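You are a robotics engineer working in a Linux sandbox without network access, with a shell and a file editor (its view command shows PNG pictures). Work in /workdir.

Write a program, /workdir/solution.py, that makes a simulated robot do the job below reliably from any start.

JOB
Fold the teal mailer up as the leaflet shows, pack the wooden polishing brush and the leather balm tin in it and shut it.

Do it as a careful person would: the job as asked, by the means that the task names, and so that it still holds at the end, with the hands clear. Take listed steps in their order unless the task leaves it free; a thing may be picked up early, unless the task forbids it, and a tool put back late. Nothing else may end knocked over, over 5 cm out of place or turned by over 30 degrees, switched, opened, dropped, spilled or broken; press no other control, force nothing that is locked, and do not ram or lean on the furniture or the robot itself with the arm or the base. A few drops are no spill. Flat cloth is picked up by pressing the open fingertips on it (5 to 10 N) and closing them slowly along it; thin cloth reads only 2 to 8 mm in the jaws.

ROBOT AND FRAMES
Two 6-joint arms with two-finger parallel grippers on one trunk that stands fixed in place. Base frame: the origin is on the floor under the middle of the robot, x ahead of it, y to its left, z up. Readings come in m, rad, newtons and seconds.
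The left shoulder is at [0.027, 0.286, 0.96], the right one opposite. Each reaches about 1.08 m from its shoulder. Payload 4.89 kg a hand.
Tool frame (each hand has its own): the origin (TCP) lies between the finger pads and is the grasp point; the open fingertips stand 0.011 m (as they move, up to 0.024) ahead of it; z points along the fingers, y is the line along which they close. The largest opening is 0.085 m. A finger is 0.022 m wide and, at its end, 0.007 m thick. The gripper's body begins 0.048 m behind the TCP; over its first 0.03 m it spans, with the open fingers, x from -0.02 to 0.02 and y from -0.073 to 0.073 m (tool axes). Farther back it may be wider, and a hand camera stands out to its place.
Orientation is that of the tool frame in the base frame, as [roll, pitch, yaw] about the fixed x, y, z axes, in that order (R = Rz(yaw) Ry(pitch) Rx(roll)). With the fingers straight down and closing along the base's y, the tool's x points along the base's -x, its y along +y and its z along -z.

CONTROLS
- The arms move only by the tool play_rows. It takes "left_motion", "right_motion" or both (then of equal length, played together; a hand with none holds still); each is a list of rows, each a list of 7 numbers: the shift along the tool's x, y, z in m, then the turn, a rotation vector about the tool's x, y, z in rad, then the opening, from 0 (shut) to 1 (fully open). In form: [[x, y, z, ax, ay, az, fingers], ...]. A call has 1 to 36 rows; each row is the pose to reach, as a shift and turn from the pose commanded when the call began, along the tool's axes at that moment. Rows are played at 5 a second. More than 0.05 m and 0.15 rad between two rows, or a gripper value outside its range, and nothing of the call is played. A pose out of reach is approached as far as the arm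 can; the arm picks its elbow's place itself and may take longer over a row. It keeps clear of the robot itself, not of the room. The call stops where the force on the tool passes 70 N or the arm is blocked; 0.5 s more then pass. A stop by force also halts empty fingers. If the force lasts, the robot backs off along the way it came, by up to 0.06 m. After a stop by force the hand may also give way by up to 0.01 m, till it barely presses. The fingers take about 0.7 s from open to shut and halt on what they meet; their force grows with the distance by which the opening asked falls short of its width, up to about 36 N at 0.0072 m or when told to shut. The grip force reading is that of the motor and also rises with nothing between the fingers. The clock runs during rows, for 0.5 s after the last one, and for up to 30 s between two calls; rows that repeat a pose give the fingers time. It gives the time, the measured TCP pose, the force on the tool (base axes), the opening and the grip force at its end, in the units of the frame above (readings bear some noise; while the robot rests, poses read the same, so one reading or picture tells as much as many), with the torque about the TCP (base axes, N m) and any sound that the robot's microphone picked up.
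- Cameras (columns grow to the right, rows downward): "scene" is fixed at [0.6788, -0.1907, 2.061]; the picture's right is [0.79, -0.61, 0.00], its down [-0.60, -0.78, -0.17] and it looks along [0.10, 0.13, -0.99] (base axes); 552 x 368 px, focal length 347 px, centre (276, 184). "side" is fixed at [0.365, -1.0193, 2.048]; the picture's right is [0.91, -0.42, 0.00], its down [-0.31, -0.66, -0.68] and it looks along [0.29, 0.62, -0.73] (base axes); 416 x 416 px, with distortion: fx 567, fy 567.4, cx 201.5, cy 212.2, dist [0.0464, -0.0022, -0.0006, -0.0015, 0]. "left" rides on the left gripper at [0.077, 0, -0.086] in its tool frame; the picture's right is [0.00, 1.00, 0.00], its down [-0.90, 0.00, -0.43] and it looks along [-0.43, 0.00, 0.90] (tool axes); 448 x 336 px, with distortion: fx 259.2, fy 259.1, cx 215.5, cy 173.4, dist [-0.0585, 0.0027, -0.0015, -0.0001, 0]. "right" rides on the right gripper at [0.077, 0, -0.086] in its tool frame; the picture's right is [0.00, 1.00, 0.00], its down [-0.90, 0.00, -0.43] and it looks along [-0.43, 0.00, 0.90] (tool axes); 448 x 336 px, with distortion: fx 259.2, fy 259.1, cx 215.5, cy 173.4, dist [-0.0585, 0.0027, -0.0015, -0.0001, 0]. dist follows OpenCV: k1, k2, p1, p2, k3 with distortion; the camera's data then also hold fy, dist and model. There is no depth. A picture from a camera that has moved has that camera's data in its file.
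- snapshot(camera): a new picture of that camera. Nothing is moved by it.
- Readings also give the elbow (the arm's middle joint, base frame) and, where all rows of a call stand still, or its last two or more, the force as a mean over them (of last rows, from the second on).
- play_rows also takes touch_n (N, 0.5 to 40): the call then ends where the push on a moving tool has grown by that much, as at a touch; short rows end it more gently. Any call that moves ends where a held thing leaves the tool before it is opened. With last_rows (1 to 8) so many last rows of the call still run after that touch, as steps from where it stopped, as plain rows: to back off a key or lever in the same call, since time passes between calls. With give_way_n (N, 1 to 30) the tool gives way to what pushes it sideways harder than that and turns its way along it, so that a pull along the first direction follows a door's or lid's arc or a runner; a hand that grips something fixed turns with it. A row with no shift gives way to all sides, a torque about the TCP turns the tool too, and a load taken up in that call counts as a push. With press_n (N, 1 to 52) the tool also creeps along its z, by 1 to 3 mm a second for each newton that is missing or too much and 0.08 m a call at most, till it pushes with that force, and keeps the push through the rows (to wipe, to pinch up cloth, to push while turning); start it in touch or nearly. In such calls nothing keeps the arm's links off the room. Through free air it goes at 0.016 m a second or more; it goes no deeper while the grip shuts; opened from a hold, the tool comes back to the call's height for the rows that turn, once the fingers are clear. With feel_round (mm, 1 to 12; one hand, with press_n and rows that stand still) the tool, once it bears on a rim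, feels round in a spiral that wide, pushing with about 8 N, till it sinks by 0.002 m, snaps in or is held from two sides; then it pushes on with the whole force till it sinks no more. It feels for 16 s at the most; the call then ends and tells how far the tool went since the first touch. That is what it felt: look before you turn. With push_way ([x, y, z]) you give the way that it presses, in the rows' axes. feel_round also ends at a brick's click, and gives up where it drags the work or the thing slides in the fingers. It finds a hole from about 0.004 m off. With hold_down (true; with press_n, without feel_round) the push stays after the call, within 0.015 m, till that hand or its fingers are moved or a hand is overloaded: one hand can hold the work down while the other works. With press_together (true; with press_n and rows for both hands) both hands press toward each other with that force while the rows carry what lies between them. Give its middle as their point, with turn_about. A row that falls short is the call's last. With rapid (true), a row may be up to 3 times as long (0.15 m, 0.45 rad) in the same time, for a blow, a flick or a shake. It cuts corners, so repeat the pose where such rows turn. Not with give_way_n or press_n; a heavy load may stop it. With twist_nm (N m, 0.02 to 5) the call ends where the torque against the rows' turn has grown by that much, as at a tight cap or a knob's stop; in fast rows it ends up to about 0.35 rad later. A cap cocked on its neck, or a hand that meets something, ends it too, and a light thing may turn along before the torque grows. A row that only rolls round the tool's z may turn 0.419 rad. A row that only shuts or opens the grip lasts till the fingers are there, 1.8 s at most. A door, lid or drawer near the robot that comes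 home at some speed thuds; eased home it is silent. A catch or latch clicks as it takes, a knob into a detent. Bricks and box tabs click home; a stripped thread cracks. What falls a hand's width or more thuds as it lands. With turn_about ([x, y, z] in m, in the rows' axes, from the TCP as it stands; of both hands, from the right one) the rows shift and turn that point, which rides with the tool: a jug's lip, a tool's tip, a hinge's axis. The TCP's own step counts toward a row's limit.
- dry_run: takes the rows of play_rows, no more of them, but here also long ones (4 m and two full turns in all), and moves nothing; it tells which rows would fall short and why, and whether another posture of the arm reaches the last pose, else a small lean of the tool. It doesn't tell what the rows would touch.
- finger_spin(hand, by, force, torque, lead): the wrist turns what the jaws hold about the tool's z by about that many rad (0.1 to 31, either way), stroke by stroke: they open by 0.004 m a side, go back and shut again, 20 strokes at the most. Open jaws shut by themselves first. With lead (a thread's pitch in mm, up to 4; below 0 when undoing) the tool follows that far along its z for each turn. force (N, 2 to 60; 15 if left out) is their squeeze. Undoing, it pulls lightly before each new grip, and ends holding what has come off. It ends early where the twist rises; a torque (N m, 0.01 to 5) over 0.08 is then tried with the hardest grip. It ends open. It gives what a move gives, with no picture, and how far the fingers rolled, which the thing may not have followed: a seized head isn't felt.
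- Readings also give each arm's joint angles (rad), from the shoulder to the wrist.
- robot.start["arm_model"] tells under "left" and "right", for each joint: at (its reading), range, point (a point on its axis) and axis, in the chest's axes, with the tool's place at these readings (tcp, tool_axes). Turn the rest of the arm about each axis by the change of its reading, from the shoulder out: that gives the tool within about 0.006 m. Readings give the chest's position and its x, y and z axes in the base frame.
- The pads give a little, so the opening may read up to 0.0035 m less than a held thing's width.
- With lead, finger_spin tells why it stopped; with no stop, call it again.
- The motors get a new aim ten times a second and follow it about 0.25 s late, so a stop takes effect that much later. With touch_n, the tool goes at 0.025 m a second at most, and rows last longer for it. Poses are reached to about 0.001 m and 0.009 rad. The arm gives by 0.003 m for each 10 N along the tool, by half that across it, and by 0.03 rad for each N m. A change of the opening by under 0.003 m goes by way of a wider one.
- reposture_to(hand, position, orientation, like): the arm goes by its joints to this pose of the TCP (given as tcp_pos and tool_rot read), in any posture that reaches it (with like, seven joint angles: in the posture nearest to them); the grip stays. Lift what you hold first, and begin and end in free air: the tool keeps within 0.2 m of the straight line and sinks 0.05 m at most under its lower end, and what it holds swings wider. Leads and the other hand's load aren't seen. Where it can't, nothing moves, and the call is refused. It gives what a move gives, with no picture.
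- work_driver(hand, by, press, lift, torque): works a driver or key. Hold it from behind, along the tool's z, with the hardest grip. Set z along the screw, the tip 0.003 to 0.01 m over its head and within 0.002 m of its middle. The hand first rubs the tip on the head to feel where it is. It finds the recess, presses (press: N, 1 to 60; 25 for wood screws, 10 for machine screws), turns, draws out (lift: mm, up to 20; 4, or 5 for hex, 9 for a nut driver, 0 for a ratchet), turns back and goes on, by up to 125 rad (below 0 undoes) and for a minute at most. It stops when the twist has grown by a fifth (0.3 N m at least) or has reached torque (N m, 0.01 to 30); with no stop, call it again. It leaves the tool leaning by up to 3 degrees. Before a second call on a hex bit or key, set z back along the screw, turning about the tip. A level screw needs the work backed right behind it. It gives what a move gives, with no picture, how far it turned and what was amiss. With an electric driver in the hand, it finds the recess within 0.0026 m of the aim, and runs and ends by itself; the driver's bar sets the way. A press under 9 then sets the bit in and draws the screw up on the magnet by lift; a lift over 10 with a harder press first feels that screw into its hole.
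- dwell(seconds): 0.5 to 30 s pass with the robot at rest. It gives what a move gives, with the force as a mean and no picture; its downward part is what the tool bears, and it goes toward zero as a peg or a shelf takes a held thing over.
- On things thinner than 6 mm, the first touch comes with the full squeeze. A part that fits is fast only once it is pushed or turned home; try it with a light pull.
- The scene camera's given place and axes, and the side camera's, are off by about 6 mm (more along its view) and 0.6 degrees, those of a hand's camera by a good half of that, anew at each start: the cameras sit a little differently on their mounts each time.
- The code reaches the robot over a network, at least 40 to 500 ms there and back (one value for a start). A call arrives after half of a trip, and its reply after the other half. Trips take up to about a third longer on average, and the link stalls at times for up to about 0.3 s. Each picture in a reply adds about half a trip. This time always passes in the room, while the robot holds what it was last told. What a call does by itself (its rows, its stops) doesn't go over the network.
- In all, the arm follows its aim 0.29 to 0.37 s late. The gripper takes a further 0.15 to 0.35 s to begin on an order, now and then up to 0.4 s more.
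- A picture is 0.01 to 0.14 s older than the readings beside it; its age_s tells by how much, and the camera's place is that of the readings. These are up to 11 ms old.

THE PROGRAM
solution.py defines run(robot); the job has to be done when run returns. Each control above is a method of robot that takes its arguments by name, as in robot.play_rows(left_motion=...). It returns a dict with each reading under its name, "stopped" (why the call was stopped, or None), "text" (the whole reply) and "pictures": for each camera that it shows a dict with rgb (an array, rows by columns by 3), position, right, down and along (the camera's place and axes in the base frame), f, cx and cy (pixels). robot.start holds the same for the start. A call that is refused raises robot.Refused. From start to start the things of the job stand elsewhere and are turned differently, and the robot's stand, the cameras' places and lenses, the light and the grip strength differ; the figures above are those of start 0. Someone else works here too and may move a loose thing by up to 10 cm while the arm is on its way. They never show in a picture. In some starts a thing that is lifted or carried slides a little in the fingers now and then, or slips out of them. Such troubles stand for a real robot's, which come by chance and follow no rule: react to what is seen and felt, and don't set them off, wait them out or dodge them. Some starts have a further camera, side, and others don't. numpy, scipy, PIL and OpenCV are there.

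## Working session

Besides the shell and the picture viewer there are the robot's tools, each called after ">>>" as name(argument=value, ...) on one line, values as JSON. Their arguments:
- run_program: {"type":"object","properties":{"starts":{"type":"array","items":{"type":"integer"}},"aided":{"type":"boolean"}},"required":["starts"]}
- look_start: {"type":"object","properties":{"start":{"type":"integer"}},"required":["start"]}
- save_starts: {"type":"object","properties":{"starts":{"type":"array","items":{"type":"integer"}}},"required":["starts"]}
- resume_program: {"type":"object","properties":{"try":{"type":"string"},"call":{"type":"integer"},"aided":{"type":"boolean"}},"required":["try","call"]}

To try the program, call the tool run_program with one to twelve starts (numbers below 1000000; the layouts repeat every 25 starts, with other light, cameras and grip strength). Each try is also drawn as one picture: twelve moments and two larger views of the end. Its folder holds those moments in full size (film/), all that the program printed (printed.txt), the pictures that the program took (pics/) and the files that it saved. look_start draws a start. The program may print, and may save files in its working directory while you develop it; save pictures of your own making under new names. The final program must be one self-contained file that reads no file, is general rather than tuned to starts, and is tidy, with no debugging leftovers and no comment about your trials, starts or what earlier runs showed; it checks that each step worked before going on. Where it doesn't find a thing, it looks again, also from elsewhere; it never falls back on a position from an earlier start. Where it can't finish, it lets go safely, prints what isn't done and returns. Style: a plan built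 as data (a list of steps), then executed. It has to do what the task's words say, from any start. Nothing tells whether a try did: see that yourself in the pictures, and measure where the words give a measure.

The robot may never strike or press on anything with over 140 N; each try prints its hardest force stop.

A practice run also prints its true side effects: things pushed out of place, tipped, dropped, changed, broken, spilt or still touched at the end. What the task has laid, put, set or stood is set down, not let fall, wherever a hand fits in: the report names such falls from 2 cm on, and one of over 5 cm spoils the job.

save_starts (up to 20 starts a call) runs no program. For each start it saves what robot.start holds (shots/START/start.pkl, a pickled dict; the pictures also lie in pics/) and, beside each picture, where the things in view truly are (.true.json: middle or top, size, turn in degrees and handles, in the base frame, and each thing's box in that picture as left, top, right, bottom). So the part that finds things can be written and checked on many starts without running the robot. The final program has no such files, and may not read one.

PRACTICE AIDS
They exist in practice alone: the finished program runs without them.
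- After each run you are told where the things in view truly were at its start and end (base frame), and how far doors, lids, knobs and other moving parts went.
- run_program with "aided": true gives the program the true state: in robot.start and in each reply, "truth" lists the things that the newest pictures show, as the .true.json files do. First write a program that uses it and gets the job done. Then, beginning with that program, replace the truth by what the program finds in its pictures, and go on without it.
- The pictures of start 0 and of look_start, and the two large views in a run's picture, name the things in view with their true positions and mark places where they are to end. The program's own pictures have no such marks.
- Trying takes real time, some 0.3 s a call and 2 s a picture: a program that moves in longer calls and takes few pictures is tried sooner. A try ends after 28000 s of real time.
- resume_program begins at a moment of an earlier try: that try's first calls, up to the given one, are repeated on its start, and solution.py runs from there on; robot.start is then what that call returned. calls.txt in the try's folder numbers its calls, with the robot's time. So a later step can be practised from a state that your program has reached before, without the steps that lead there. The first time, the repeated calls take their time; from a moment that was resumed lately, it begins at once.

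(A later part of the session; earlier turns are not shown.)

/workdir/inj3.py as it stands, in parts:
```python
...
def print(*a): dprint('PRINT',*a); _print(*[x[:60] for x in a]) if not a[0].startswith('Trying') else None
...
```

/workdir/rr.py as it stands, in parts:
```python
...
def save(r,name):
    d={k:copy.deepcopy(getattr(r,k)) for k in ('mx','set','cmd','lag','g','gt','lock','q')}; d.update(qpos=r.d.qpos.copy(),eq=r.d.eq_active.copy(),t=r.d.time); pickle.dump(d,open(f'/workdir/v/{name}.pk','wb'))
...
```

```bash
cd /workdir && for s in 139 136 101 103 114 122; do echo "--- $s"; grep -E "^(tipped|in |58|138|on ears|flat|   root|   ears|   STOP)" runs/056_start$s/log.txt | cut -c1-150; done
```

```text
--- 139
   root 113.5
tipped t=50 L [0, 0, 0] R [2, 0, 2] w 0 60  TRUE [-4, 0, 18],-1 F=-4
in t=52 L [1, -1, 0] R [0, 0, 2] w 0 60  TRUE [-5, 0, 19],0 F=-4
58 t=60 L [1, 3, -1] R [-3, -3, 33] r[0, 0, 14] w 0 62  TRUE [-3, -3, 1],-1 B=51 L=8 lw=13
138 t=63 L [2, -1, 1] R [-3, -2, 33] r[0, 0, 14] w 0 62  TRUE [-3, -3, 1],-1 B=136 L=8 lbe=-2 lw=6
   STOP stopped in row 2 (right hand): the held thing left the tool; the commanded pose is now the measured one [-0. -1. -1.] [ 0.  1. -1.]
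flat t=176 L [-1, -1, 5] R [2, 0, 30] l[0, -1, 3] r[4, 1, 14] w 55 0  TRUE [5, 0, 1],-4 F=73 B=69 lfe=111 lbe=110 lw=6 low=96 lwt=44 liw=21 rfe=80 rbe
   ears [80, 82]
on ears t=203 L [0, 0, 0] R [0, -1, 7] r[0, -1, 3] w 52 50  TRUE [0, 0, 1],-1 F=92 B=88 lw=6 low=47 lwt=23 liw=9 rfe=89 rbe=86
flat t=207 L [1, 1, 2] R [0, 0, 9] r[0, 0, 3] w 53 50  TRUE [0, 0, 1],-1 F=92 lfe=90 lbe=90 lw=6 low=90 lwt=66 liw=20 rfe=89 rbe=86
   ears [80, 79]
flat t=249 L [2, 1, 28] R [0, -2, 2] l[2, 0, 14] w 0 54  TRUE [7, 1, 1],1 F=88 B=87 lfe=90 lbe=90 low=90 lwt=93 liw=86 rfe=90 rbe=90 row=90 rwt=69 riw
   STOP stopped in row 13 (right hand): the force on the tool changed by as much as was asked; the commanded pose now lies on the row's line, as far a
   STOP stopped in row 12 (left hand): the force on the tool changed by as much as was asked; the commanded pose now lies on the row's line, as far al
   STOP stopped in row 5 (right hand): the held thing left the tool; the commanded pose is now the measured one [0. 2. 2.] [-3. -1.  4.]
--- 136
   root 113.5
tipped t=58 L [0, 1, 1] R [1, 0, 3] w 0 60  TRUE [-4, 1, 19],1 F=-4
in t=59 L [0, 0, 0] R [1, 0, 2] w 0 60  TRUE [-4, 1, 19],1 F=-4
58 t=69 L [2, 2, -1] R [0, 0, 34] r[1, 1, 14] w 0 61  TRUE [-2, -3, 1],-0 B=52 L=8 lw=13
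138 t=71 L [2, 0, 1] R [0, 1, 34] l[0, 0, 2] r[1, 0, 14] w 0 61  TRUE [-2, -3, 1],-0 B=136 L=8 lbe=-2 lw=6
   STOP stopped in row 2 (right hand): the held thing left the tool; the commanded pose is now the measured one [ 0. -0. -0.] [ 0. -0.  0.]
flat t=202 L [-1, -1, 5] R [4, 2, 29] l[2, 1, 4] r[5, -1, 15] w 54 0  TRUE [6, 2, 1],-4 F=71 B=69 lfe=112 lbe=112 lw=6 low=97 lwt=42 liw=23 rfe=80 rbe
   ears [80, 81]
on ears t=227 L [0, 0, 0] R [-1, -1, 7] r[2, -1, 2] w 52 47  TRUE [0, 0, 1],-0 F=91 B=89 lw=6 low=49 lwt=22 liw=10 rfe=87 rbe=85
flat t=231 L [0, 1, 1] R [-1, 1, 8] l[-2, 1, 1] r[2, 0, 3] w 53 47  TRUE [0, 0, 1],1 F=92 lfe=90 lbe=90 lw=6 low=90 lwt=64 liw=22 rfe=87 rbe=85
   ears [79, 79]
flat t=280 L [5, -2, 28] R [0, -2, 1] l[5, 0, 16] w 0 54  TRUE [7, 2, 1],3 F=87 B=86 lfe=90 lbe=90 low=90 lwt=93 liw=86 rfe=90 rbe=90 row=90 rwt=69 ri
   STOP stopped in row 12 (right hand): the force on the tool changed by as much as was asked; the commanded pose now lies on the row's line, as far a
   STOP stopped in row 11 (left hand): the force on the tool changed by as much as was asked; the commanded pose now lies on the row's line, as far al
--- 101
   root 113.5
tipped t=58 L [2, -1, 0] R [-2, 2, 2] w 0 60  TRUE [-4, 0, 20],0 F=-5
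in t=60 L [0, 0, -1] R [-2, 2, 2] w 0 60  TRUE [-4, 0, 20],0 F=-5
58 t=69 L [2, 2, -1] R [2, 0, 34] r[0, 1, 15] w 0 62  TRUE [-3, -3, 1],-1 B=52 L=8 lw=13
138 t=71 L [2, -1, 2] R [3, 0, 33] l[0, 0, -2] r[0, 1, 15] w 0 62  TRUE [-3, -3, 1],-1 B=137 L=9 lbe=-4 lw=6
   STOP stopped in row 2 (right hand): the held thing left the tool; the commanded pose is now the measured one [ 0. -0. -1.] [ 0.  0. -0.]
flat t=201 L [-2, 0, 6] R [2, 2, 29] l[0, -1, 3] r[2, -1, 14] w 54 0  TRUE [3, 1, 1],-3 F=72 B=70 lfe=112 lbe=110 lw=6 low=96 lwt=41 liw=29 rfe=82 rbe
   ears [83, 81]
on ears t=231 L [0, 0, 0] R [0, 0, 7] r[2, -3, 3] w 52 49  TRUE [0, 0, 1],-0 F=91 B=88 lw=6 low=47 lwt=21 liw=14 rfe=87 rbe=84
flat t=237 L [1, 0, 2] R [-1, -1, 8] r[2, -2, 4] w 52 50  TRUE [0, 0, 1],-0 F=92 lfe=90 lbe=90 lw=6 low=90 lwt=60 liw=28 rfe=87 rbe=84
   STOP stopped in row 8 (left hand): the held thing left the tool; the commanded pose is now the measured one [0. 2. 1.] [ 0. -1.  2.]
   ears [82, 81]
flat t=274 L [1, 2, 31] R [0, -1, 1] l[1, 0, 15] w 0 54  TRUE [5, 1, 1],-0 F=89 B=87 lfe=90 lbe=90 low=90 lwt=94 liw=86 rfe=90 rbe=90 row=90 rwt=68 ri
   STOP stopped in row 13 (right hand): the force on the tool changed by as much as was asked; the commanded pose now lies on the row's line, as far a
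   STOP stopped in row 12 (left hand): the force on the tool changed by as much as was asked; the commanded pose now lies on the row's line, as far al
--- 103
   root 113.5
tipped t=50 L [1, 0, 0] R [-1, 1, 2] w 0 60  TRUE [-4, 0, 18],1 F=-4
in t=52 L [1, 0, 0] R [-1, 1, 1] l[2, 1, 1] w 0 60  TRUE [-4, 0, 17],1 F=-4
58 t=59 L [3, 2, 0] R [3, -1, 33] l[-1, 2, 1] r[1, 1, 14] w 0 61  TRUE [-2, -2, 1],-0 B=52 L=8 lw=13
138 t=62 L [2, -1, 2] R [3, -2, 34] r[1, 1, 14] w 0 62  TRUE [-2, -2, 1],-0 B=137 L=9 lbe=-3 lw=6
   STOP stopped in row 2 (right hand): the held thing left the tool; the commanded pose is now the measured one [ 0. -0. -0.] [-1. -1.  0.]
flat t=180 L [-1, -1, 6] R [0, 1, 30] l[-1, -3, 2] r[2, 2, 14] w 55 0  TRUE [3, 1, 1],-1 F=73 B=70 lfe=111 lbe=110 lw=6 low=96 lwt=41 liw=28 rfe=81 rb
   ears [81, 81]
on ears t=208 L [0, 0, 0] R [0, -1, 6] r[2, 0, 2] w 52 50  TRUE [1, 0, 1],0 F=90 B=89 lw=6 low=48 lwt=21 liw=13 rfe=89 rbe=87
flat t=211 L [2, 1, 2] R [0, 0, 7] r[2, 1, 3] w 53 50  TRUE [1, 0, 1],0 F=91 lfe=90 lbe=90 lw=6 low=90 lwt=62 liw=26 rfe=90 rbe=88
   ears [82, 80]
flat t=244 L [-1, 0, 30] R [0, -1, 2] l[2, 0, 13] w 0 52  TRUE [5, 2, 1],1 F=88 B=87 lfe=90 lbe=90 low=90 lwt=93 liw=86 rfe=90 rbe=90 row=90 rwt=65 ri
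   STOP stopped in row 11 (right hand): the force on the tool changed by as much as was asked; the commanded pose now lies on the row's line, as far a
   STOP stopped in row 12 (left hand): the force on the tool changed by as much as was asked; the commanded pose now lies on the row's line, as far al
--- 114
   root 113.5
tipped t=45 L [0, 0, -1] R [0, 0, 1] w 0 60  TRUE [-3, 0, 17],-0 F=-4
in t=47 L [0, 0, 1] R [1, 0, 2] w 0 60  TRUE [-3, 0, 17],-0 F=-4
58 t=54 L [2, 0, 0] R [3, -1, 32] r[0, -1, 14] w 0 62  TRUE [-1, -1, 1],-0 B=53 L=8 lw=11
138 t=56 L [2, 0, 1] R [3, 0, 32] r[0, -1, 14] w 0 62  TRUE [-1, -1, 1],-0 B=136 L=8 lbe=-2 lw=6
   STOP stopped in row 2 (right hand): the held thing left the tool; the commanded pose is now the measured one [ 0. -1. -0.] [ 0. -1. -0.]
flat t=166 L [0, 0, 5] R [5, 2, 28] l[0, -1, 2] r[3, 1, 13] w 55 0  TRUE [6, 1, 1],-3 F=72 B=69 lfe=110 lbe=111 lw=6 low=96 lwt=43 liw=23 rfe=79 rbe=7
   ears [80, 80]
on ears t=192 L [0, 0, 0] R [0, 0, 6] r[-1, 0, 3] w 52 49  TRUE [0, 1, 1],0 F=90 B=88 lw=6 low=48 lwt=22 liw=10 rfe=88 rbe=86
flat t=195 L [0, 1, 2] R [0, -1, 7] r[-1, -1, 4] w 52 50  TRUE [0, 1, 1],0 F=91 lfe=90 lbe=90 lw=6 low=90 lwt=66 liw=21 rfe=88 rbe=85
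   ears [80, 80]
flat t=229 L [2, -1, 30] R [0, 0, 3] l[4, 0, 16] w 0 53  TRUE [9, 2, 1],2 F=87 B=85 lfe=90 lbe=90 low=90 lwt=93 liw=86 rfe=90 rbe=90 row=90 rwt=70 riw
   STOP stopped in row 12 (right hand): the force on the tool changed by as much as was asked; the commanded pose now lies on the row's line, as far a
   STOP stopped in row 11 (left hand): the force on the tool changed by as much as was asked; the commanded pose now lies on the row's line, as far al
--- 122
   root 113.5
tipped t=49 L [-1, 0, 0] R [0, 0, 2] l[-1, -2, 1] w 0 60  TRUE [-4, 1, 20],0 F=-5
in t=51 L [1, 0, -1] R [0, 0, 1] w 0 60  TRUE [-4, 1, 20],0 F=-5
58 t=58 L [2, 1, 0] R [2, 0, 33] r[1, 0, 14] w 0 62  TRUE [0, 0, 1],-1 B=52 L=8 lw=11
138 t=60 L [2, 0, 1] R [3, 0, 34] r[1, 0, 14] w 0 62  TRUE [0, 0, 1],-1 B=136 L=9 lbe=-2 lw=6
   STOP stopped in row 2 (right hand): the held thing left the tool; the commanded pose is now the measured one [-0.  0. -0.] [ 0.  0. -1.]
flat t=176 L [-2, 0, 5] R [1, 1, 31] l[1, 0, 3] r[3, 1, 14] w 54 0  TRUE [5, 0, 1],-3 F=73 B=70 lfe=111 lbe=109 lw=6 low=96 lwt=39 liw=32 rfe=78 rbe=7
   ears [78, 81]
on ears t=197 L [0, 0, 0] R [0, -1, 7] r[1, 0, 2] w 52 50  TRUE [0, 1, 1],-0 F=91 B=89 lw=6 low=46 lwt=20 liw=15 rfe=86 rbe=85
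flat t=201 L [2, 1, 2] R [0, -1, 7] l[1, -3, 1] r[1, 0, 2] w 52 50  TRUE [0, 1, 1],-0 F=92 lfe=90 lbe=90 lw=6 low=90 lwt=58 liw=31 rfe=86 rbe=85
   ears [77, 78]
flat t=244 L [3, -1, 34] R [-1, -1, 2] l[5, -1, 16] w 0 53  TRUE [7, 2, 1],1 F=87 B=86 lfe=90 lbe=90 low=90 lwt=93 liw=86 rfe=90 rbe=90 row=90 rwt=69 
   STOP stopped in row 12 (right hand): the force on the tool changed by as much as was asked; the commanded pose now lies on the row's line, as far a
   STOP stopped in row 13 (left hand): the force on the tool changed by as much as was asked; the commanded pose now lies on the row's line, as far al
```

```bash
cd /workdir && cp -r src src_old7 && python3 mkfinal.py && cp final.py final_057.py && ls v | head -50 && ls start0/pics && ls v | grep -i leaf
```

```text
1331 lines; longest 130 0 over 130
A.pk
B.pk
C.pk
D.pk
E.pk
P.pk
S.pk
W.pk
a.png
back.pk
cal1.pk
cal12.pk
cal16.pk
cal2.pk
cal20.pk
cal23.pk
cal5.pk
cal8.pk
l.png
m.png
o1.txt
o2.txt
s.png
st139.pkl
tr.txt
000_left.json
000_left.png
000_right.json
000_right.png
000_scene.json
000_scene.png
000_side.json
000_side.png
```

View /workdir/runs/056_start136/film.png

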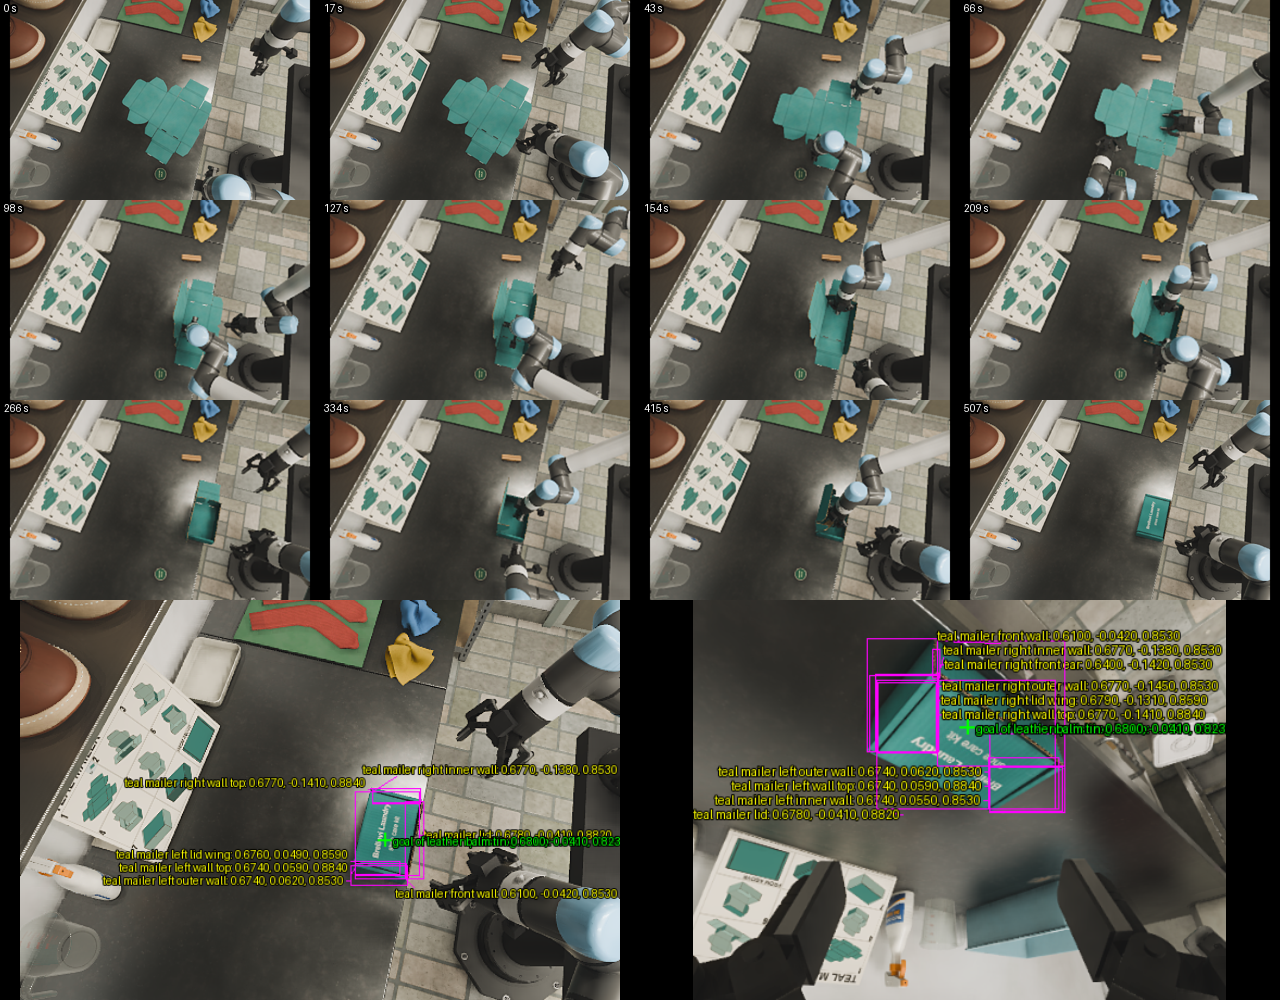

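```bash
cd /workdir && python3 -c "
from PIL import Image
import glob
for f in ['v/l.png','v/a.png','v/m.png','v/s.png']: print(f, Image.open(f).size)
print(sorted(glob.glob('runs/056_start136/pics/*'))[:30])
"; ls pics | head; ls runs/00[3-6]*/ | head -60
```

```text
v/l.png (1344, 1008)
v/a.png (1280, 400)
v/m.png (1280, 800)
v/s.png (1248, 1248)
['runs/056_start136/pics/000_left.json', 'runs/056_start136/pics/000_left.png', 'runs/056_start136/pics/000_right.json', 'runs/056_start136/pics/000_right.png', 'runs/056_start136/pics/000_scene.json', 'runs/056_start136/pics/000_scene.png', 'runs/056_start136/pics/000_side.json', 'runs/056_start136/pics/000_side.png', 'runs/056_start136/pics/001_scene.json', 'runs/056_start136/pics/001_scene.png', 'runs/056_start136/pics/003_left.json', 'runs/056_start136/pics/003_left.png', 'runs/056_start136/pics/004_right.json', 'runs/056_start136/pics/004_right.png', 'runs/056_start136/pics/007_left.json', 'runs/056_start136/pics/007_left.png', 'runs/056_start136/pics/008_right.json', 'runs/056_start136/pics/008_right.png', 'runs/056_start136/pics/011_left.json', 'runs/056_start136/pics/011_left.png', 'runs/056_start136/pics/012_right.json', 'runs/056_start136/pics/012_right.png', 'runs/056_start136/pics/013_scene.json', 'runs/056_start136/pics/013_scene.png', 'runs/056_start136/pics/021_left.json', 'runs/056_start136/pics/021_left.png', 'runs/056_start136/pics/022_right.json', 'runs/056_start136/pics/022_right.png', 'runs/056_start136/pics/024_left.json', 'runs/056_start136/pics/024_left.png']
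runs/003_start0/:
calls.txt
film
film.png
pics
printed.txt
solution.py

runs/004_start0/:
calls.txt
film
film.png
pics
printed.txt
solution.py

runs/005_start23/:
calls.txt
film
film.png
pics
printed.txt
solution.py

runs/006_start23/:
calls.txt
film
film.png
pics
printed.txt
solution.py
```

View /workdir/v/l.png

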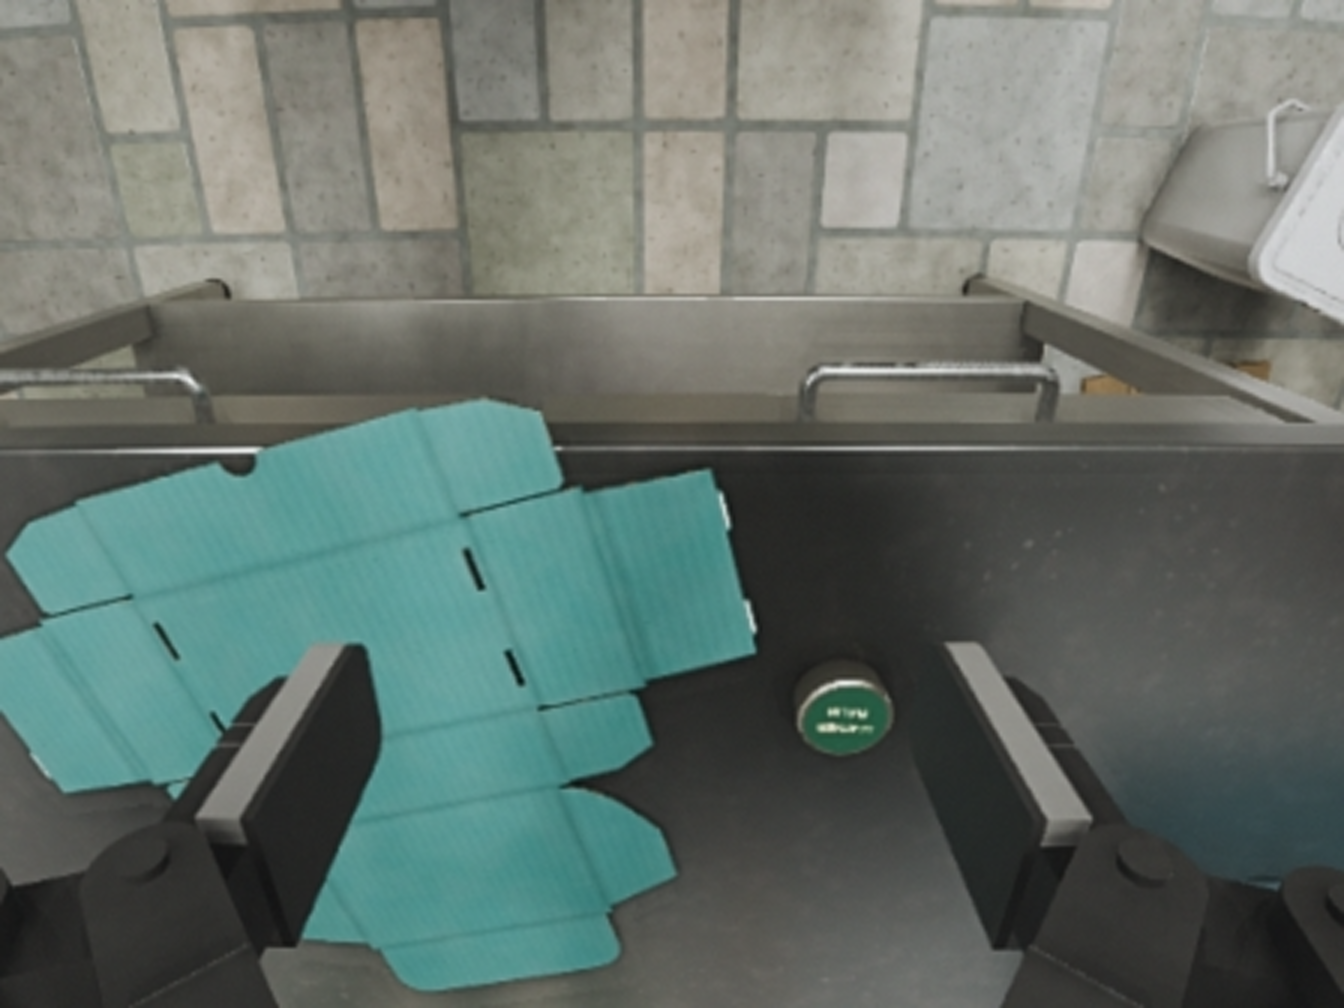

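```bash
cd /workdir && ls runs/003_start0/pics runs/004_start0/pics | grep png; python3 -c "
from PIL import Image
import glob
fs=sorted(glob.glob('runs/003_start0/pics/*.png'))[4:16]
W=Image.new('RGB',(448*3,336*((len(fs)+2)//3)))
for k,f in enumerate(fs): W.paste(Image.open(f).resize((448,336)),(448*(k%3),336*(k//3)))
W.save('v/leaf.png'); print(fs)
"
```

```text
000_left.png
000_right.png
000_scene.png
000_side.png
002_left.png
004_left.png
007_left.png
008_side.png
000_left.png
000_right.png
000_scene.png
000_side.png
003_left.png
006_left.png
008_left.png
009_side.png
['runs/003_start0/pics/002_left.png', 'runs/003_start0/pics/004_left.png', 'runs/003_start0/pics/007_left.png', 'runs/003_start0/pics/008_side.png']
```

View /workdir/v/leaf.png

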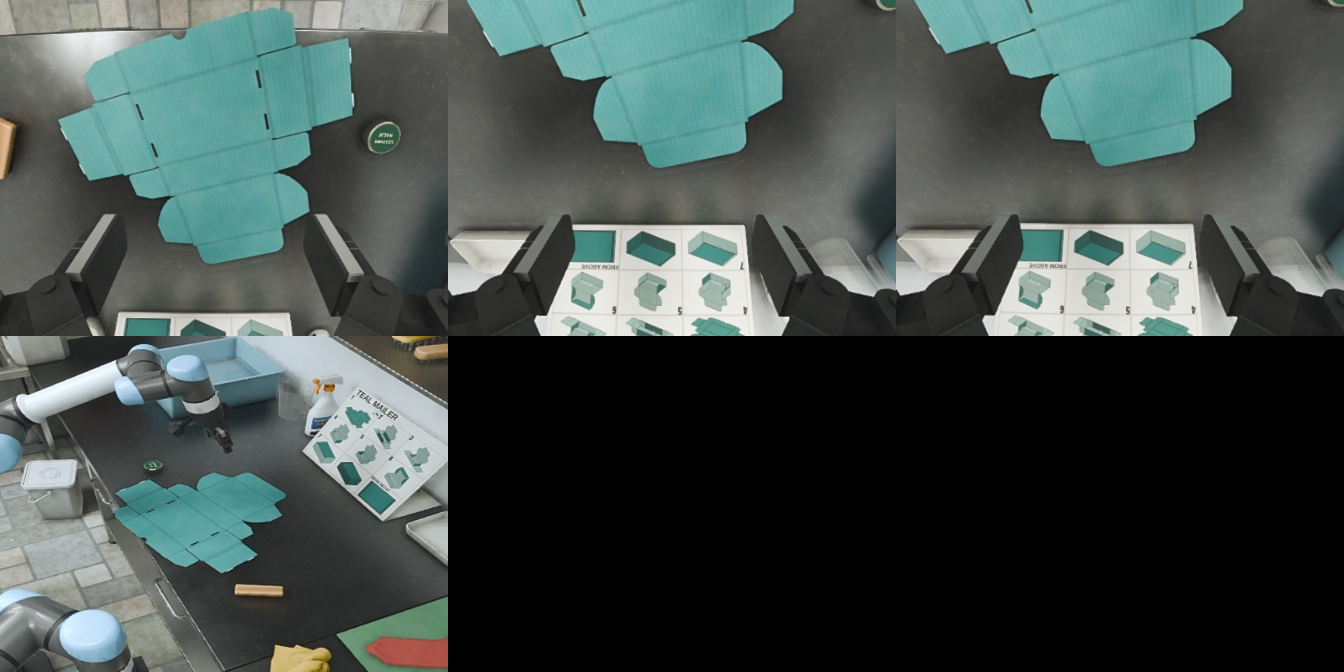

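```bash
cd /workdir && python3 -c "
from PIL import Image
fs=['runs/004_start0/pics/%s_left.png'%n for n in ('003','006')]
W=Image.new('RGB',(1344,504*1))
for k,f in enumerate(fs): W.paste(Image.open(f).resize((672,504),Image.LANCZOS),(672*k,0))
W.save('v/leaf.png')
"
```

```text
(no output)
```

View /workdir/v/leaf.png

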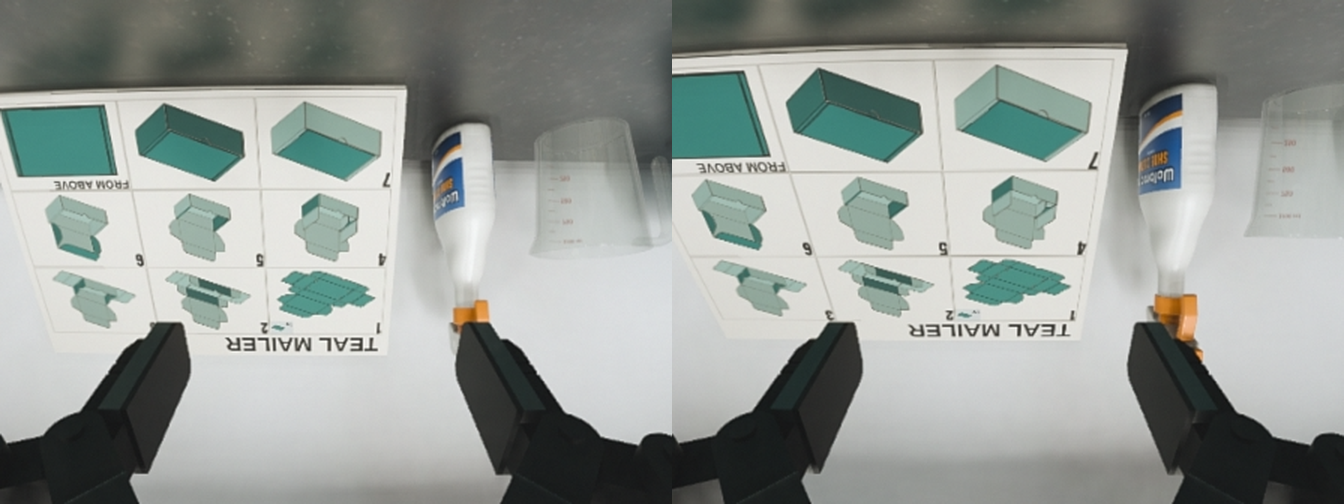

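```bash
cd /workdir && python3 -c "
from PIL import Image
a=Image.open('runs/004_start0/pics/006_left.png').crop((0,110,290,220)).rotate(180).resize((1305,495),Image.LANCZOS)
b=Image.open('runs/004_start0/pics/008_left.png').rotate(180).resize((672,504),Image.LANCZOS)
W=Image.new('RGB',(1305,1000)); W.paste(a,(0,0)); W.paste(b,(0,496)); W.save('v/leaf.png')
"
```

```text
(no output)
```

View /workdir/v/leaf.png

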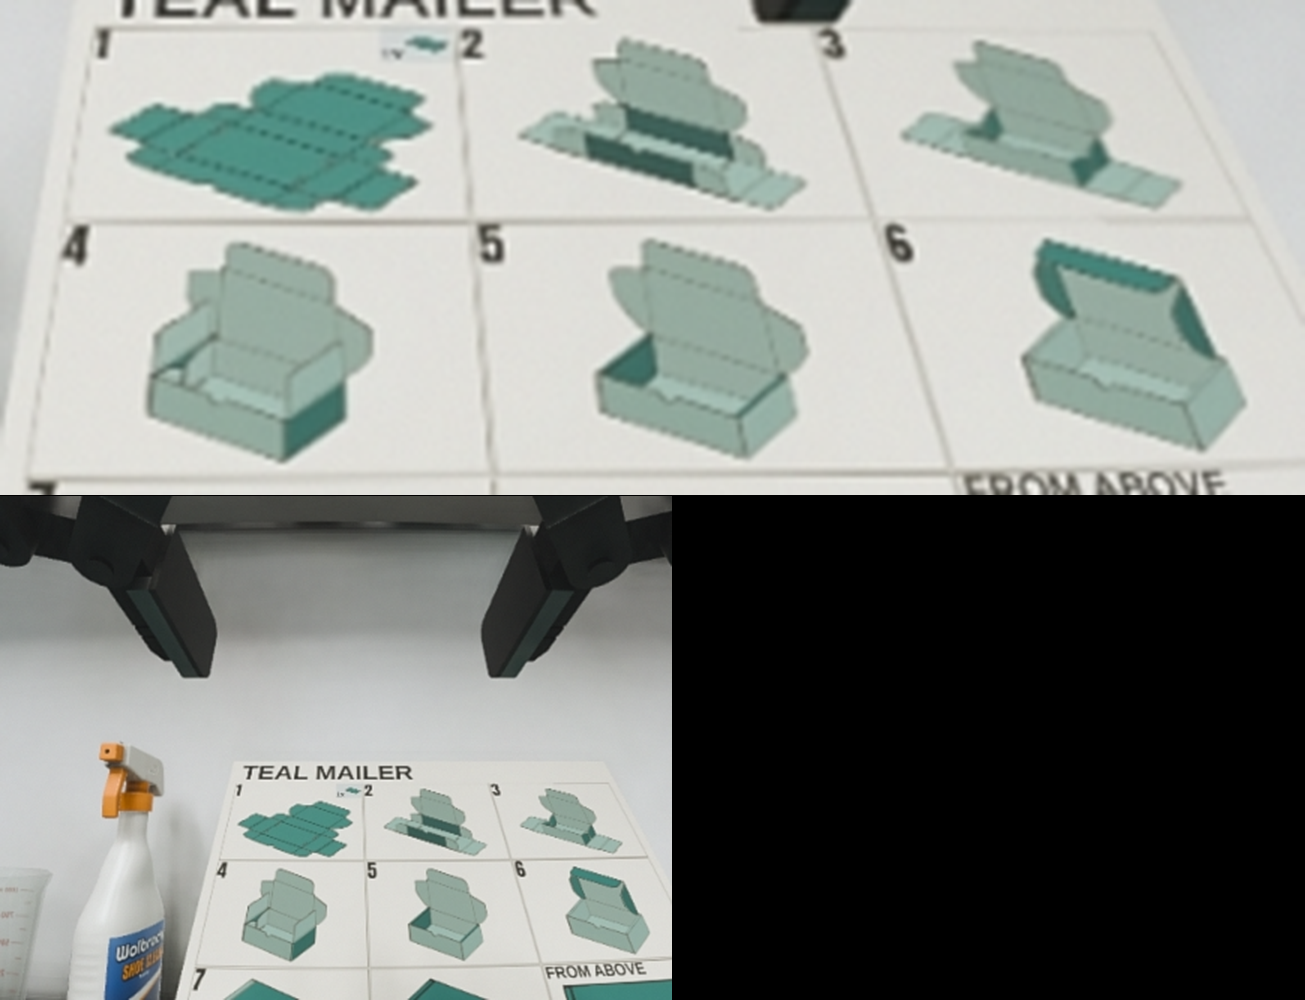

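```bash
cd /workdir && cmp solution.py final_057.py && grep -nE "truth|dprint|\.log|open\(|pickle" solution.py; md5sum solution.py
```

```text
497:        shade = np.log(cv2.remap(view.bright, at, None, cv2.INTER_LINEAR) + 10)
e0f6cd6e6c1f7da46033e8e24d577dad  solution.py
```

>>> run_program(starts=[146,147,148,149,150,151,152,153,154,155,156,157])

```text
start 146: the program ran to its end; ended at 411 s after 206 calls; force stops 0; side effects: none; picture: runs/057_start146/film.png
truly, at the start (base frame, m): teal mailer middle [0.736, -0.09, 0.821], turned -80.0 degrees; wooden polishing brush middle [0.766, -0.374, 0.834], turned -77.0 degrees; teal mailer inside top [0.74, -0.09, 0.823], turned -80.0 degrees; leather balm tin middle [0.784, 0.266, 0.832], turned -101.0 degrees; teal mailer left inner wall middle [0.7, 0.111, 0.821], turned to 0.0 degrees (shut 90.0, open 0.0); teal mailer left front ear middle [0.621, 0.02, 0.821], turned to -0.0 degrees (shut 90.0, open 0.0); teal mailer left wall top middle [0.706, 0.077, 0.821], turned to 0.0 degrees (shut 90.0, open 0.0); teal mailer right front ear middle [0.666, -0.234, 0.821], turned to -0.0 degrees (shut 90.0, open 0.0); teal mailer left outer wall middle [0.713, 0.042, 0.821], turned to 0.0 degrees (shut 90.0, open 0.0); teal mailer right inner wall middle [0.772, -0.291, 0.821], turned to 0.0 degrees (shut 90.0, open 0.0); teal mailer right wall top middle [0.766, -0.258, 0.821], turned to 0.0 degrees (shut 90.0, open 0.0); teal mailer right outer wall middle [0.76, -0.223, 0.821], turned to 0.0 degrees (shut 90.0, open 0.0); teal mailer front wall middle [0.643, -0.107, 0.821], turned to 0.0 degrees (shut 90.0, open 0.0); teal mailer left back ear middle [0.806, 0.053, 0.821], turned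 to 0.0 degrees (shut 90.0, open 0.0); teal mailer right back ear middle [0.852, -0.2, 0.821], turned to 0.0 degrees (shut 90.0, open 0.0); yellow polishing cloth middle [0.741, -0.625, 0.842]
truly, at the end (base frame, m): teal mailer middle [0.674, -0.043, 0.821], turned -89.0 degrees; wooden polishing brush middle [0.677, -0.02, 0.837], turned -37.0 degrees; teal mailer inside top [0.678, -0.043, 0.823], turned -89.0 degrees; leather balm tin middle [0.7, -0.08, 0.835], turned -135.0 degrees; teal mailer left wall top middle [0.673, 0.057, 0.884], turned to 91.4 degrees (shut 90.0, open 0.0); teal mailer right wall top middle [0.675, -0.143, 0.884], turned to 92.0 degrees (shut 90.0, open 0.0); teal mailer left front ear middle [0.636, 0.057, 0.853], turned to 89.5 degrees (shut 90.0, open 0.0); teal mailer right front ear middle [0.639, -0.143, 0.853], turned to 89.5 degrees (shut 90.0, open 0.0); teal mailer left lid wing middle [0.673, 0.047, 0.859], turned to 95.0 degrees (shut 90.0, open 0.0); teal mailer right lid wing middle [0.675, -0.133, 0.859], turned to 94.9 degrees (shut 90.0, open 0.0); teal mailer left outer wall middle [0.673, 0.061, 0.853], turned to 89.6 degrees (shut 90.0, open 0.0); teal mailer left inner wall middle [0.673, 0.054, 0.853], turned to 87.9 degrees (shut 90.0, open 0.0); teal mailer right outer wall middle [0.675, -0.146, 0.853], turned to 89.6 degrees (shut 90.0, open 0.0); teal mailer right inner wall middle [0.675, -0.139, 0.853], turned to 87.3 degrees (shut 90.0, open 0.0); teal mailer lid middle [0.674, -0.043, 0.882], turned to 90.9 degrees (shut 90.0, open 0.0); teal mailer front wall middle [0.609, -0.044, 0.853], turned to 87.9 degrees (shut 90.0, open 0.0)
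truly, parts that move: teal mailer left inner wall turns from 90 (shut) to 0 (open) degrees: 0 at the start, 0 to 110.6 on the way, 87.9 at the end; teal mailer left front ear turns from 90 (shut) to 0 (open) degrees: -0 at the start, -1.4 to 155.7 on the way, 89.5 at the end; teal mailer left wall top turns from 90 (shut) to 0 (open) degrees: 0 at the start, 0 to 94.8 on the way, 91.4 at the end; teal mailer right front ear turns from 90 (shut) to 0 (open) degrees: -0 at the start, -1.4 to 156.6 on the way, 89.5 at the end; teal mailer left outer wall turns from 90 (shut) to 0 (open) degrees: 0 at the start, 0 to 96.5 on the way, 89.6 at the end; teal mailer right inner wall turns from 90 (shut) to 0 (open) degrees: 0 at the start, 0 to 109.9 on the way, 87.3 at the end; teal mailer right wall top turns from 90 (shut) to 0 (open) degrees: 0 at the start, 0 to 98.6 on the way, 92 at the end; teal mailer right outer wall turns from 90 (shut) to 0 (open) degrees: 0 at the start, 0 to 90.4 on the way, 89.6 at the end
The mailer is folded, packed and shut.

start 147: the program ran to its end; ended at 439 s after 224 calls; force stops 0; side effects: none; picture: runs/057_start147/film.png
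truly, at the start (base frame, m): teal mailer middle [0.758, -0.075, 0.821], turned -113.0 degrees; wooden polishing brush middle [0.837, -0.382, 0.834], turned -87.0 degrees; teal mailer inside top [0.762, -0.077, 0.823], turned -113.0 degrees; leather balm tin middle [0.785, 0.274, 0.832], turned -92.0 degrees; teal mailer right inner wall middle [0.677, -0.262, 0.821], turned to 0.0 degrees (shut 90.0, open 0.0); teal mailer right wall top middle [0.691, -0.231, 0.821], turned to 0.0 degrees (shut 90.0, open 0.0); teal mailer left front ear middle [0.723, 0.081, 0.821], turned to -0.0 degrees (shut 90.0, open 0.0); teal mailer right outer wall middle [0.705, -0.199, 0.821], turned to 0.0 degrees (shut 90.0, open 0.0); teal mailer right back ear middle [0.794, -0.23, 0.821], turned to 0.0 degrees (shut 90.0, open 0.0); teal mailer right front ear middle [0.621, -0.156, 0.821], turned to -0.0 degrees (shut 90.0, open 0.0); teal mailer left inner wall middle [0.839, 0.112, 0.821], turned to 0.0 degrees (shut 90.0, open 0.0); teal mailer left wall top middle [0.826, 0.081, 0.821], turned to 0.0 degrees (shut 90.0, open 0.0); teal mailer left outer wall middle [0.812, 0.049, 0.821], turned to 0.0 degrees (shut 90.0, open 0.0); yellow polishing cloth middle [0.741, -0.625, 0.842]; teal mailer front wall middle [0.671, -0.037, 0.821], turned to 0.0 degrees (shut 90.0, open 0.0); teal mailer right lid wing middle [0.888, -0.257, 0.821], turned to 0.0 degrees (shut 90.0, open 0.0)
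truly, at the end (base frame, m): teal mailer middle [0.672, -0.04, 0.821], turned -91.0 degrees; wooden polishing brush middle [0.677, -0.016, 0.837], turned -39.0 degrees; leather balm tin middle [0.696, -0.077, 0.835], turned -129.0 degrees; teal mailer right wall top middle [0.671, -0.141, 0.884], turned to 93.0 degrees (shut 90.0, open 0.0); teal mailer left wall top middle [0.673, 0.06, 0.884], turned to 92.0 degrees (shut 90.0, open 0.0); teal mailer right front ear middle [0.634, -0.14, 0.853], turned to 89.5 degrees (shut 90.0, open 0.0); teal mailer left front ear middle [0.636, 0.06, 0.853], turned to 89.5 degrees (shut 90.0, open 0.0); teal mailer right lid wing middle [0.671, -0.13, 0.859], turned to 95.5 degrees (shut 90.0, open 0.0); teal mailer right outer wall middle [0.671, -0.144, 0.853], turned to 89.6 degrees (shut 90.0, open 0.0); teal mailer right inner wall middle [0.671, -0.137, 0.853], turned to 86.3 degrees (shut 90.0, open 0.0); teal mailer left lid wing middle [0.673, 0.049, 0.859], turned to 95.5 degrees (shut 90.0, open 0.0); teal mailer lid middle [0.672, -0.04, 0.882], turned to 90.9 degrees (shut 90.0, open 0.0); teal mailer left outer wall middle [0.673, 0.063, 0.853], turned to 89.6 degrees (shut 90.0, open 0.0); teal mailer left inner wall middle [0.673, 0.056, 0.853], turned to 87.3 degrees (shut 90.0, open 0.0); teal mailer front wall middle [0.607, -0.04, 0.853], turned to 87.0 degrees (shut 90.0, open 0.0); teal mailer tuck flap middle [0.611, -0.04, 0.852], turned to 88.7 degrees (shut 90.0, open 0.0)
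truly, parts that move: teal mailer right inner wall turns from 90 (shut) to 0 (open) degrees: 0 at the start, 0 to 109.2 on the way, 86.3 at the end; teal mailer right wall top turns from 90 (shut) to 0 (open) degrees: 0 at the start, 0 to 98.2 on the way, 93 at the end; teal mailer left front ear turns from 90 (shut) to 0 (open) degrees: -0 at the start, -3.2 to 154.1 on the way, 89.5 at the end; teal mailer right outer wall turns from 90 (shut) to 0 (open) degrees: 0 at the start, 0 to 90.4 on the way, 89.6 at the end; teal mailer right back ear turns from 90 (shut) to 0 (open) degrees: 0 at the start, -0.7 to 151.4 on the way, 89.5 at the end; teal mailer right front ear turns from 90 (shut) to 0 (open) degrees: -0 at the start, -3.2 to 155.4 on the way, 89.5 at the end; teal mailer left inner wall turns from 90 (shut) to 0 (open) degrees: 0 at the start, 0 to 110 on the way, 87.3 at the end; teal mailer left wall top turns from 90 (shut) to 0 (open) degrees: 0 at the start, 0 to 94.5 on the way, 92 at the end
The mailer is folded, packed and shut.

start 148: the program ran to its end; ended at 445 s after 207 calls; force stops 0; side effects: none; picture: runs/057_start148/film.png
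truly, at the start (base frame, m): teal mailer middle [0.689, -0.041, 0.821], turned -88.0 degrees; wooden polishing brush middle [0.834, -0.378, 0.834], turned -97.0 degrees; teal mailer inside top [0.693, -0.041, 0.823], turned -88.0 degrees; leather balm tin middle [0.765, 0.296, 0.832], turned -82.0 degrees; teal mailer left inner wall middle [0.68, 0.163, 0.821], turned to 0.0 degrees (shut 90.0, open 0.0); teal mailer left wall top middle [0.682, 0.128, 0.821], turned to 0.0 degrees (shut 90.0, open 0.0); teal mailer right inner wall middle [0.697, -0.245, 0.821], turned to 0.0 degrees (shut 90.0, open 0.0); teal mailer right wall top middle [0.696, -0.211, 0.821], turned to 0.0 degrees (shut 90.0, open 0.0); teal mailer right front ear middle [0.6, -0.174, 0.821], turned to 0.0 degrees (shut 90.0, open 0.0); teal mailer right outer wall middle [0.694, -0.176, 0.821], turned to 0.0 degrees (shut 90.0, open 0.0); teal mailer left front ear middle [0.589, 0.083, 0.821], turned to 0.0 degrees (shut 90.0, open 0.0); teal mailer left outer wall middle [0.683, 0.094, 0.821], turned to 0.0 degrees (shut 90.0, open 0.0); teal mailer right back ear middle [0.788, -0.166, 0.821], turned to 0.0 degrees (shut 90.0, open 0.0); teal mailer left back ear middle [0.778, 0.091, 0.821], turned to 0.0 degrees (shut 90.0, open 0.0); teal mailer front wall middle [0.594, -0.045, 0.821], turned to 0.0 degrees (shut 90.0, open 0.0); teal mailer back wall middle [0.784, -0.037, 0.821], turned to -0.0 degrees (shut 90.0, open 0.0)
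truly, at the end (base frame, m): teal mailer middle [0.672, -0.043, 0.821], turned -89.0 degrees; wooden polishing brush middle [0.675, -0.02, 0.837], turned -37.0 degrees; teal mailer inside top [0.676, -0.043, 0.823], turned -89.0 degrees; leather balm tin middle [0.695, -0.082, 0.835], turned -117.0 degrees; teal mailer right wall top middle [0.673, -0.143, 0.884], turned to 92.1 degrees (shut 90.0, open 0.0); teal mailer left wall top middle [0.671, 0.057, 0.884], turned to 92.0 degrees (shut 90.0, open 0.0); teal mailer right front ear middle [0.636, -0.143, 0.853], turned to 89.5 degrees (shut 90.0, open 0.0); teal mailer left front ear middle [0.634, 0.057, 0.853], turned to 89.5 degrees (shut 90.0, open 0.0); teal mailer right lid wing middle [0.672, -0.133, 0.859], turned to 94.3 degrees (shut 90.0, open 0.0); teal mailer left lid wing middle [0.671, 0.047, 0.859], turned to 94.3 degrees (shut 90.0, open 0.0); teal mailer right outer wall middle [0.673, -0.147, 0.853], turned to 89.6 degrees (shut 90.0, open 0.0); teal mailer right inner wall middle [0.673, -0.139, 0.853], turned to 87.2 degrees (shut 90.0, open 0.0); teal mailer lid middle [0.672, -0.043, 0.882], turned to 90.9 degrees (shut 90.0, open 0.0); teal mailer left outer wall middle [0.671, 0.061, 0.853], turned to 89.6 degrees (shut 90.0, open 0.0); teal mailer left inner wall middle [0.671, 0.053, 0.853], turned to 87.3 degrees (shut 90.0, open 0.0); teal mailer front wall middle [0.606, -0.044, 0.853], turned to 87.1 degrees (shut 90.0, open 0.0)
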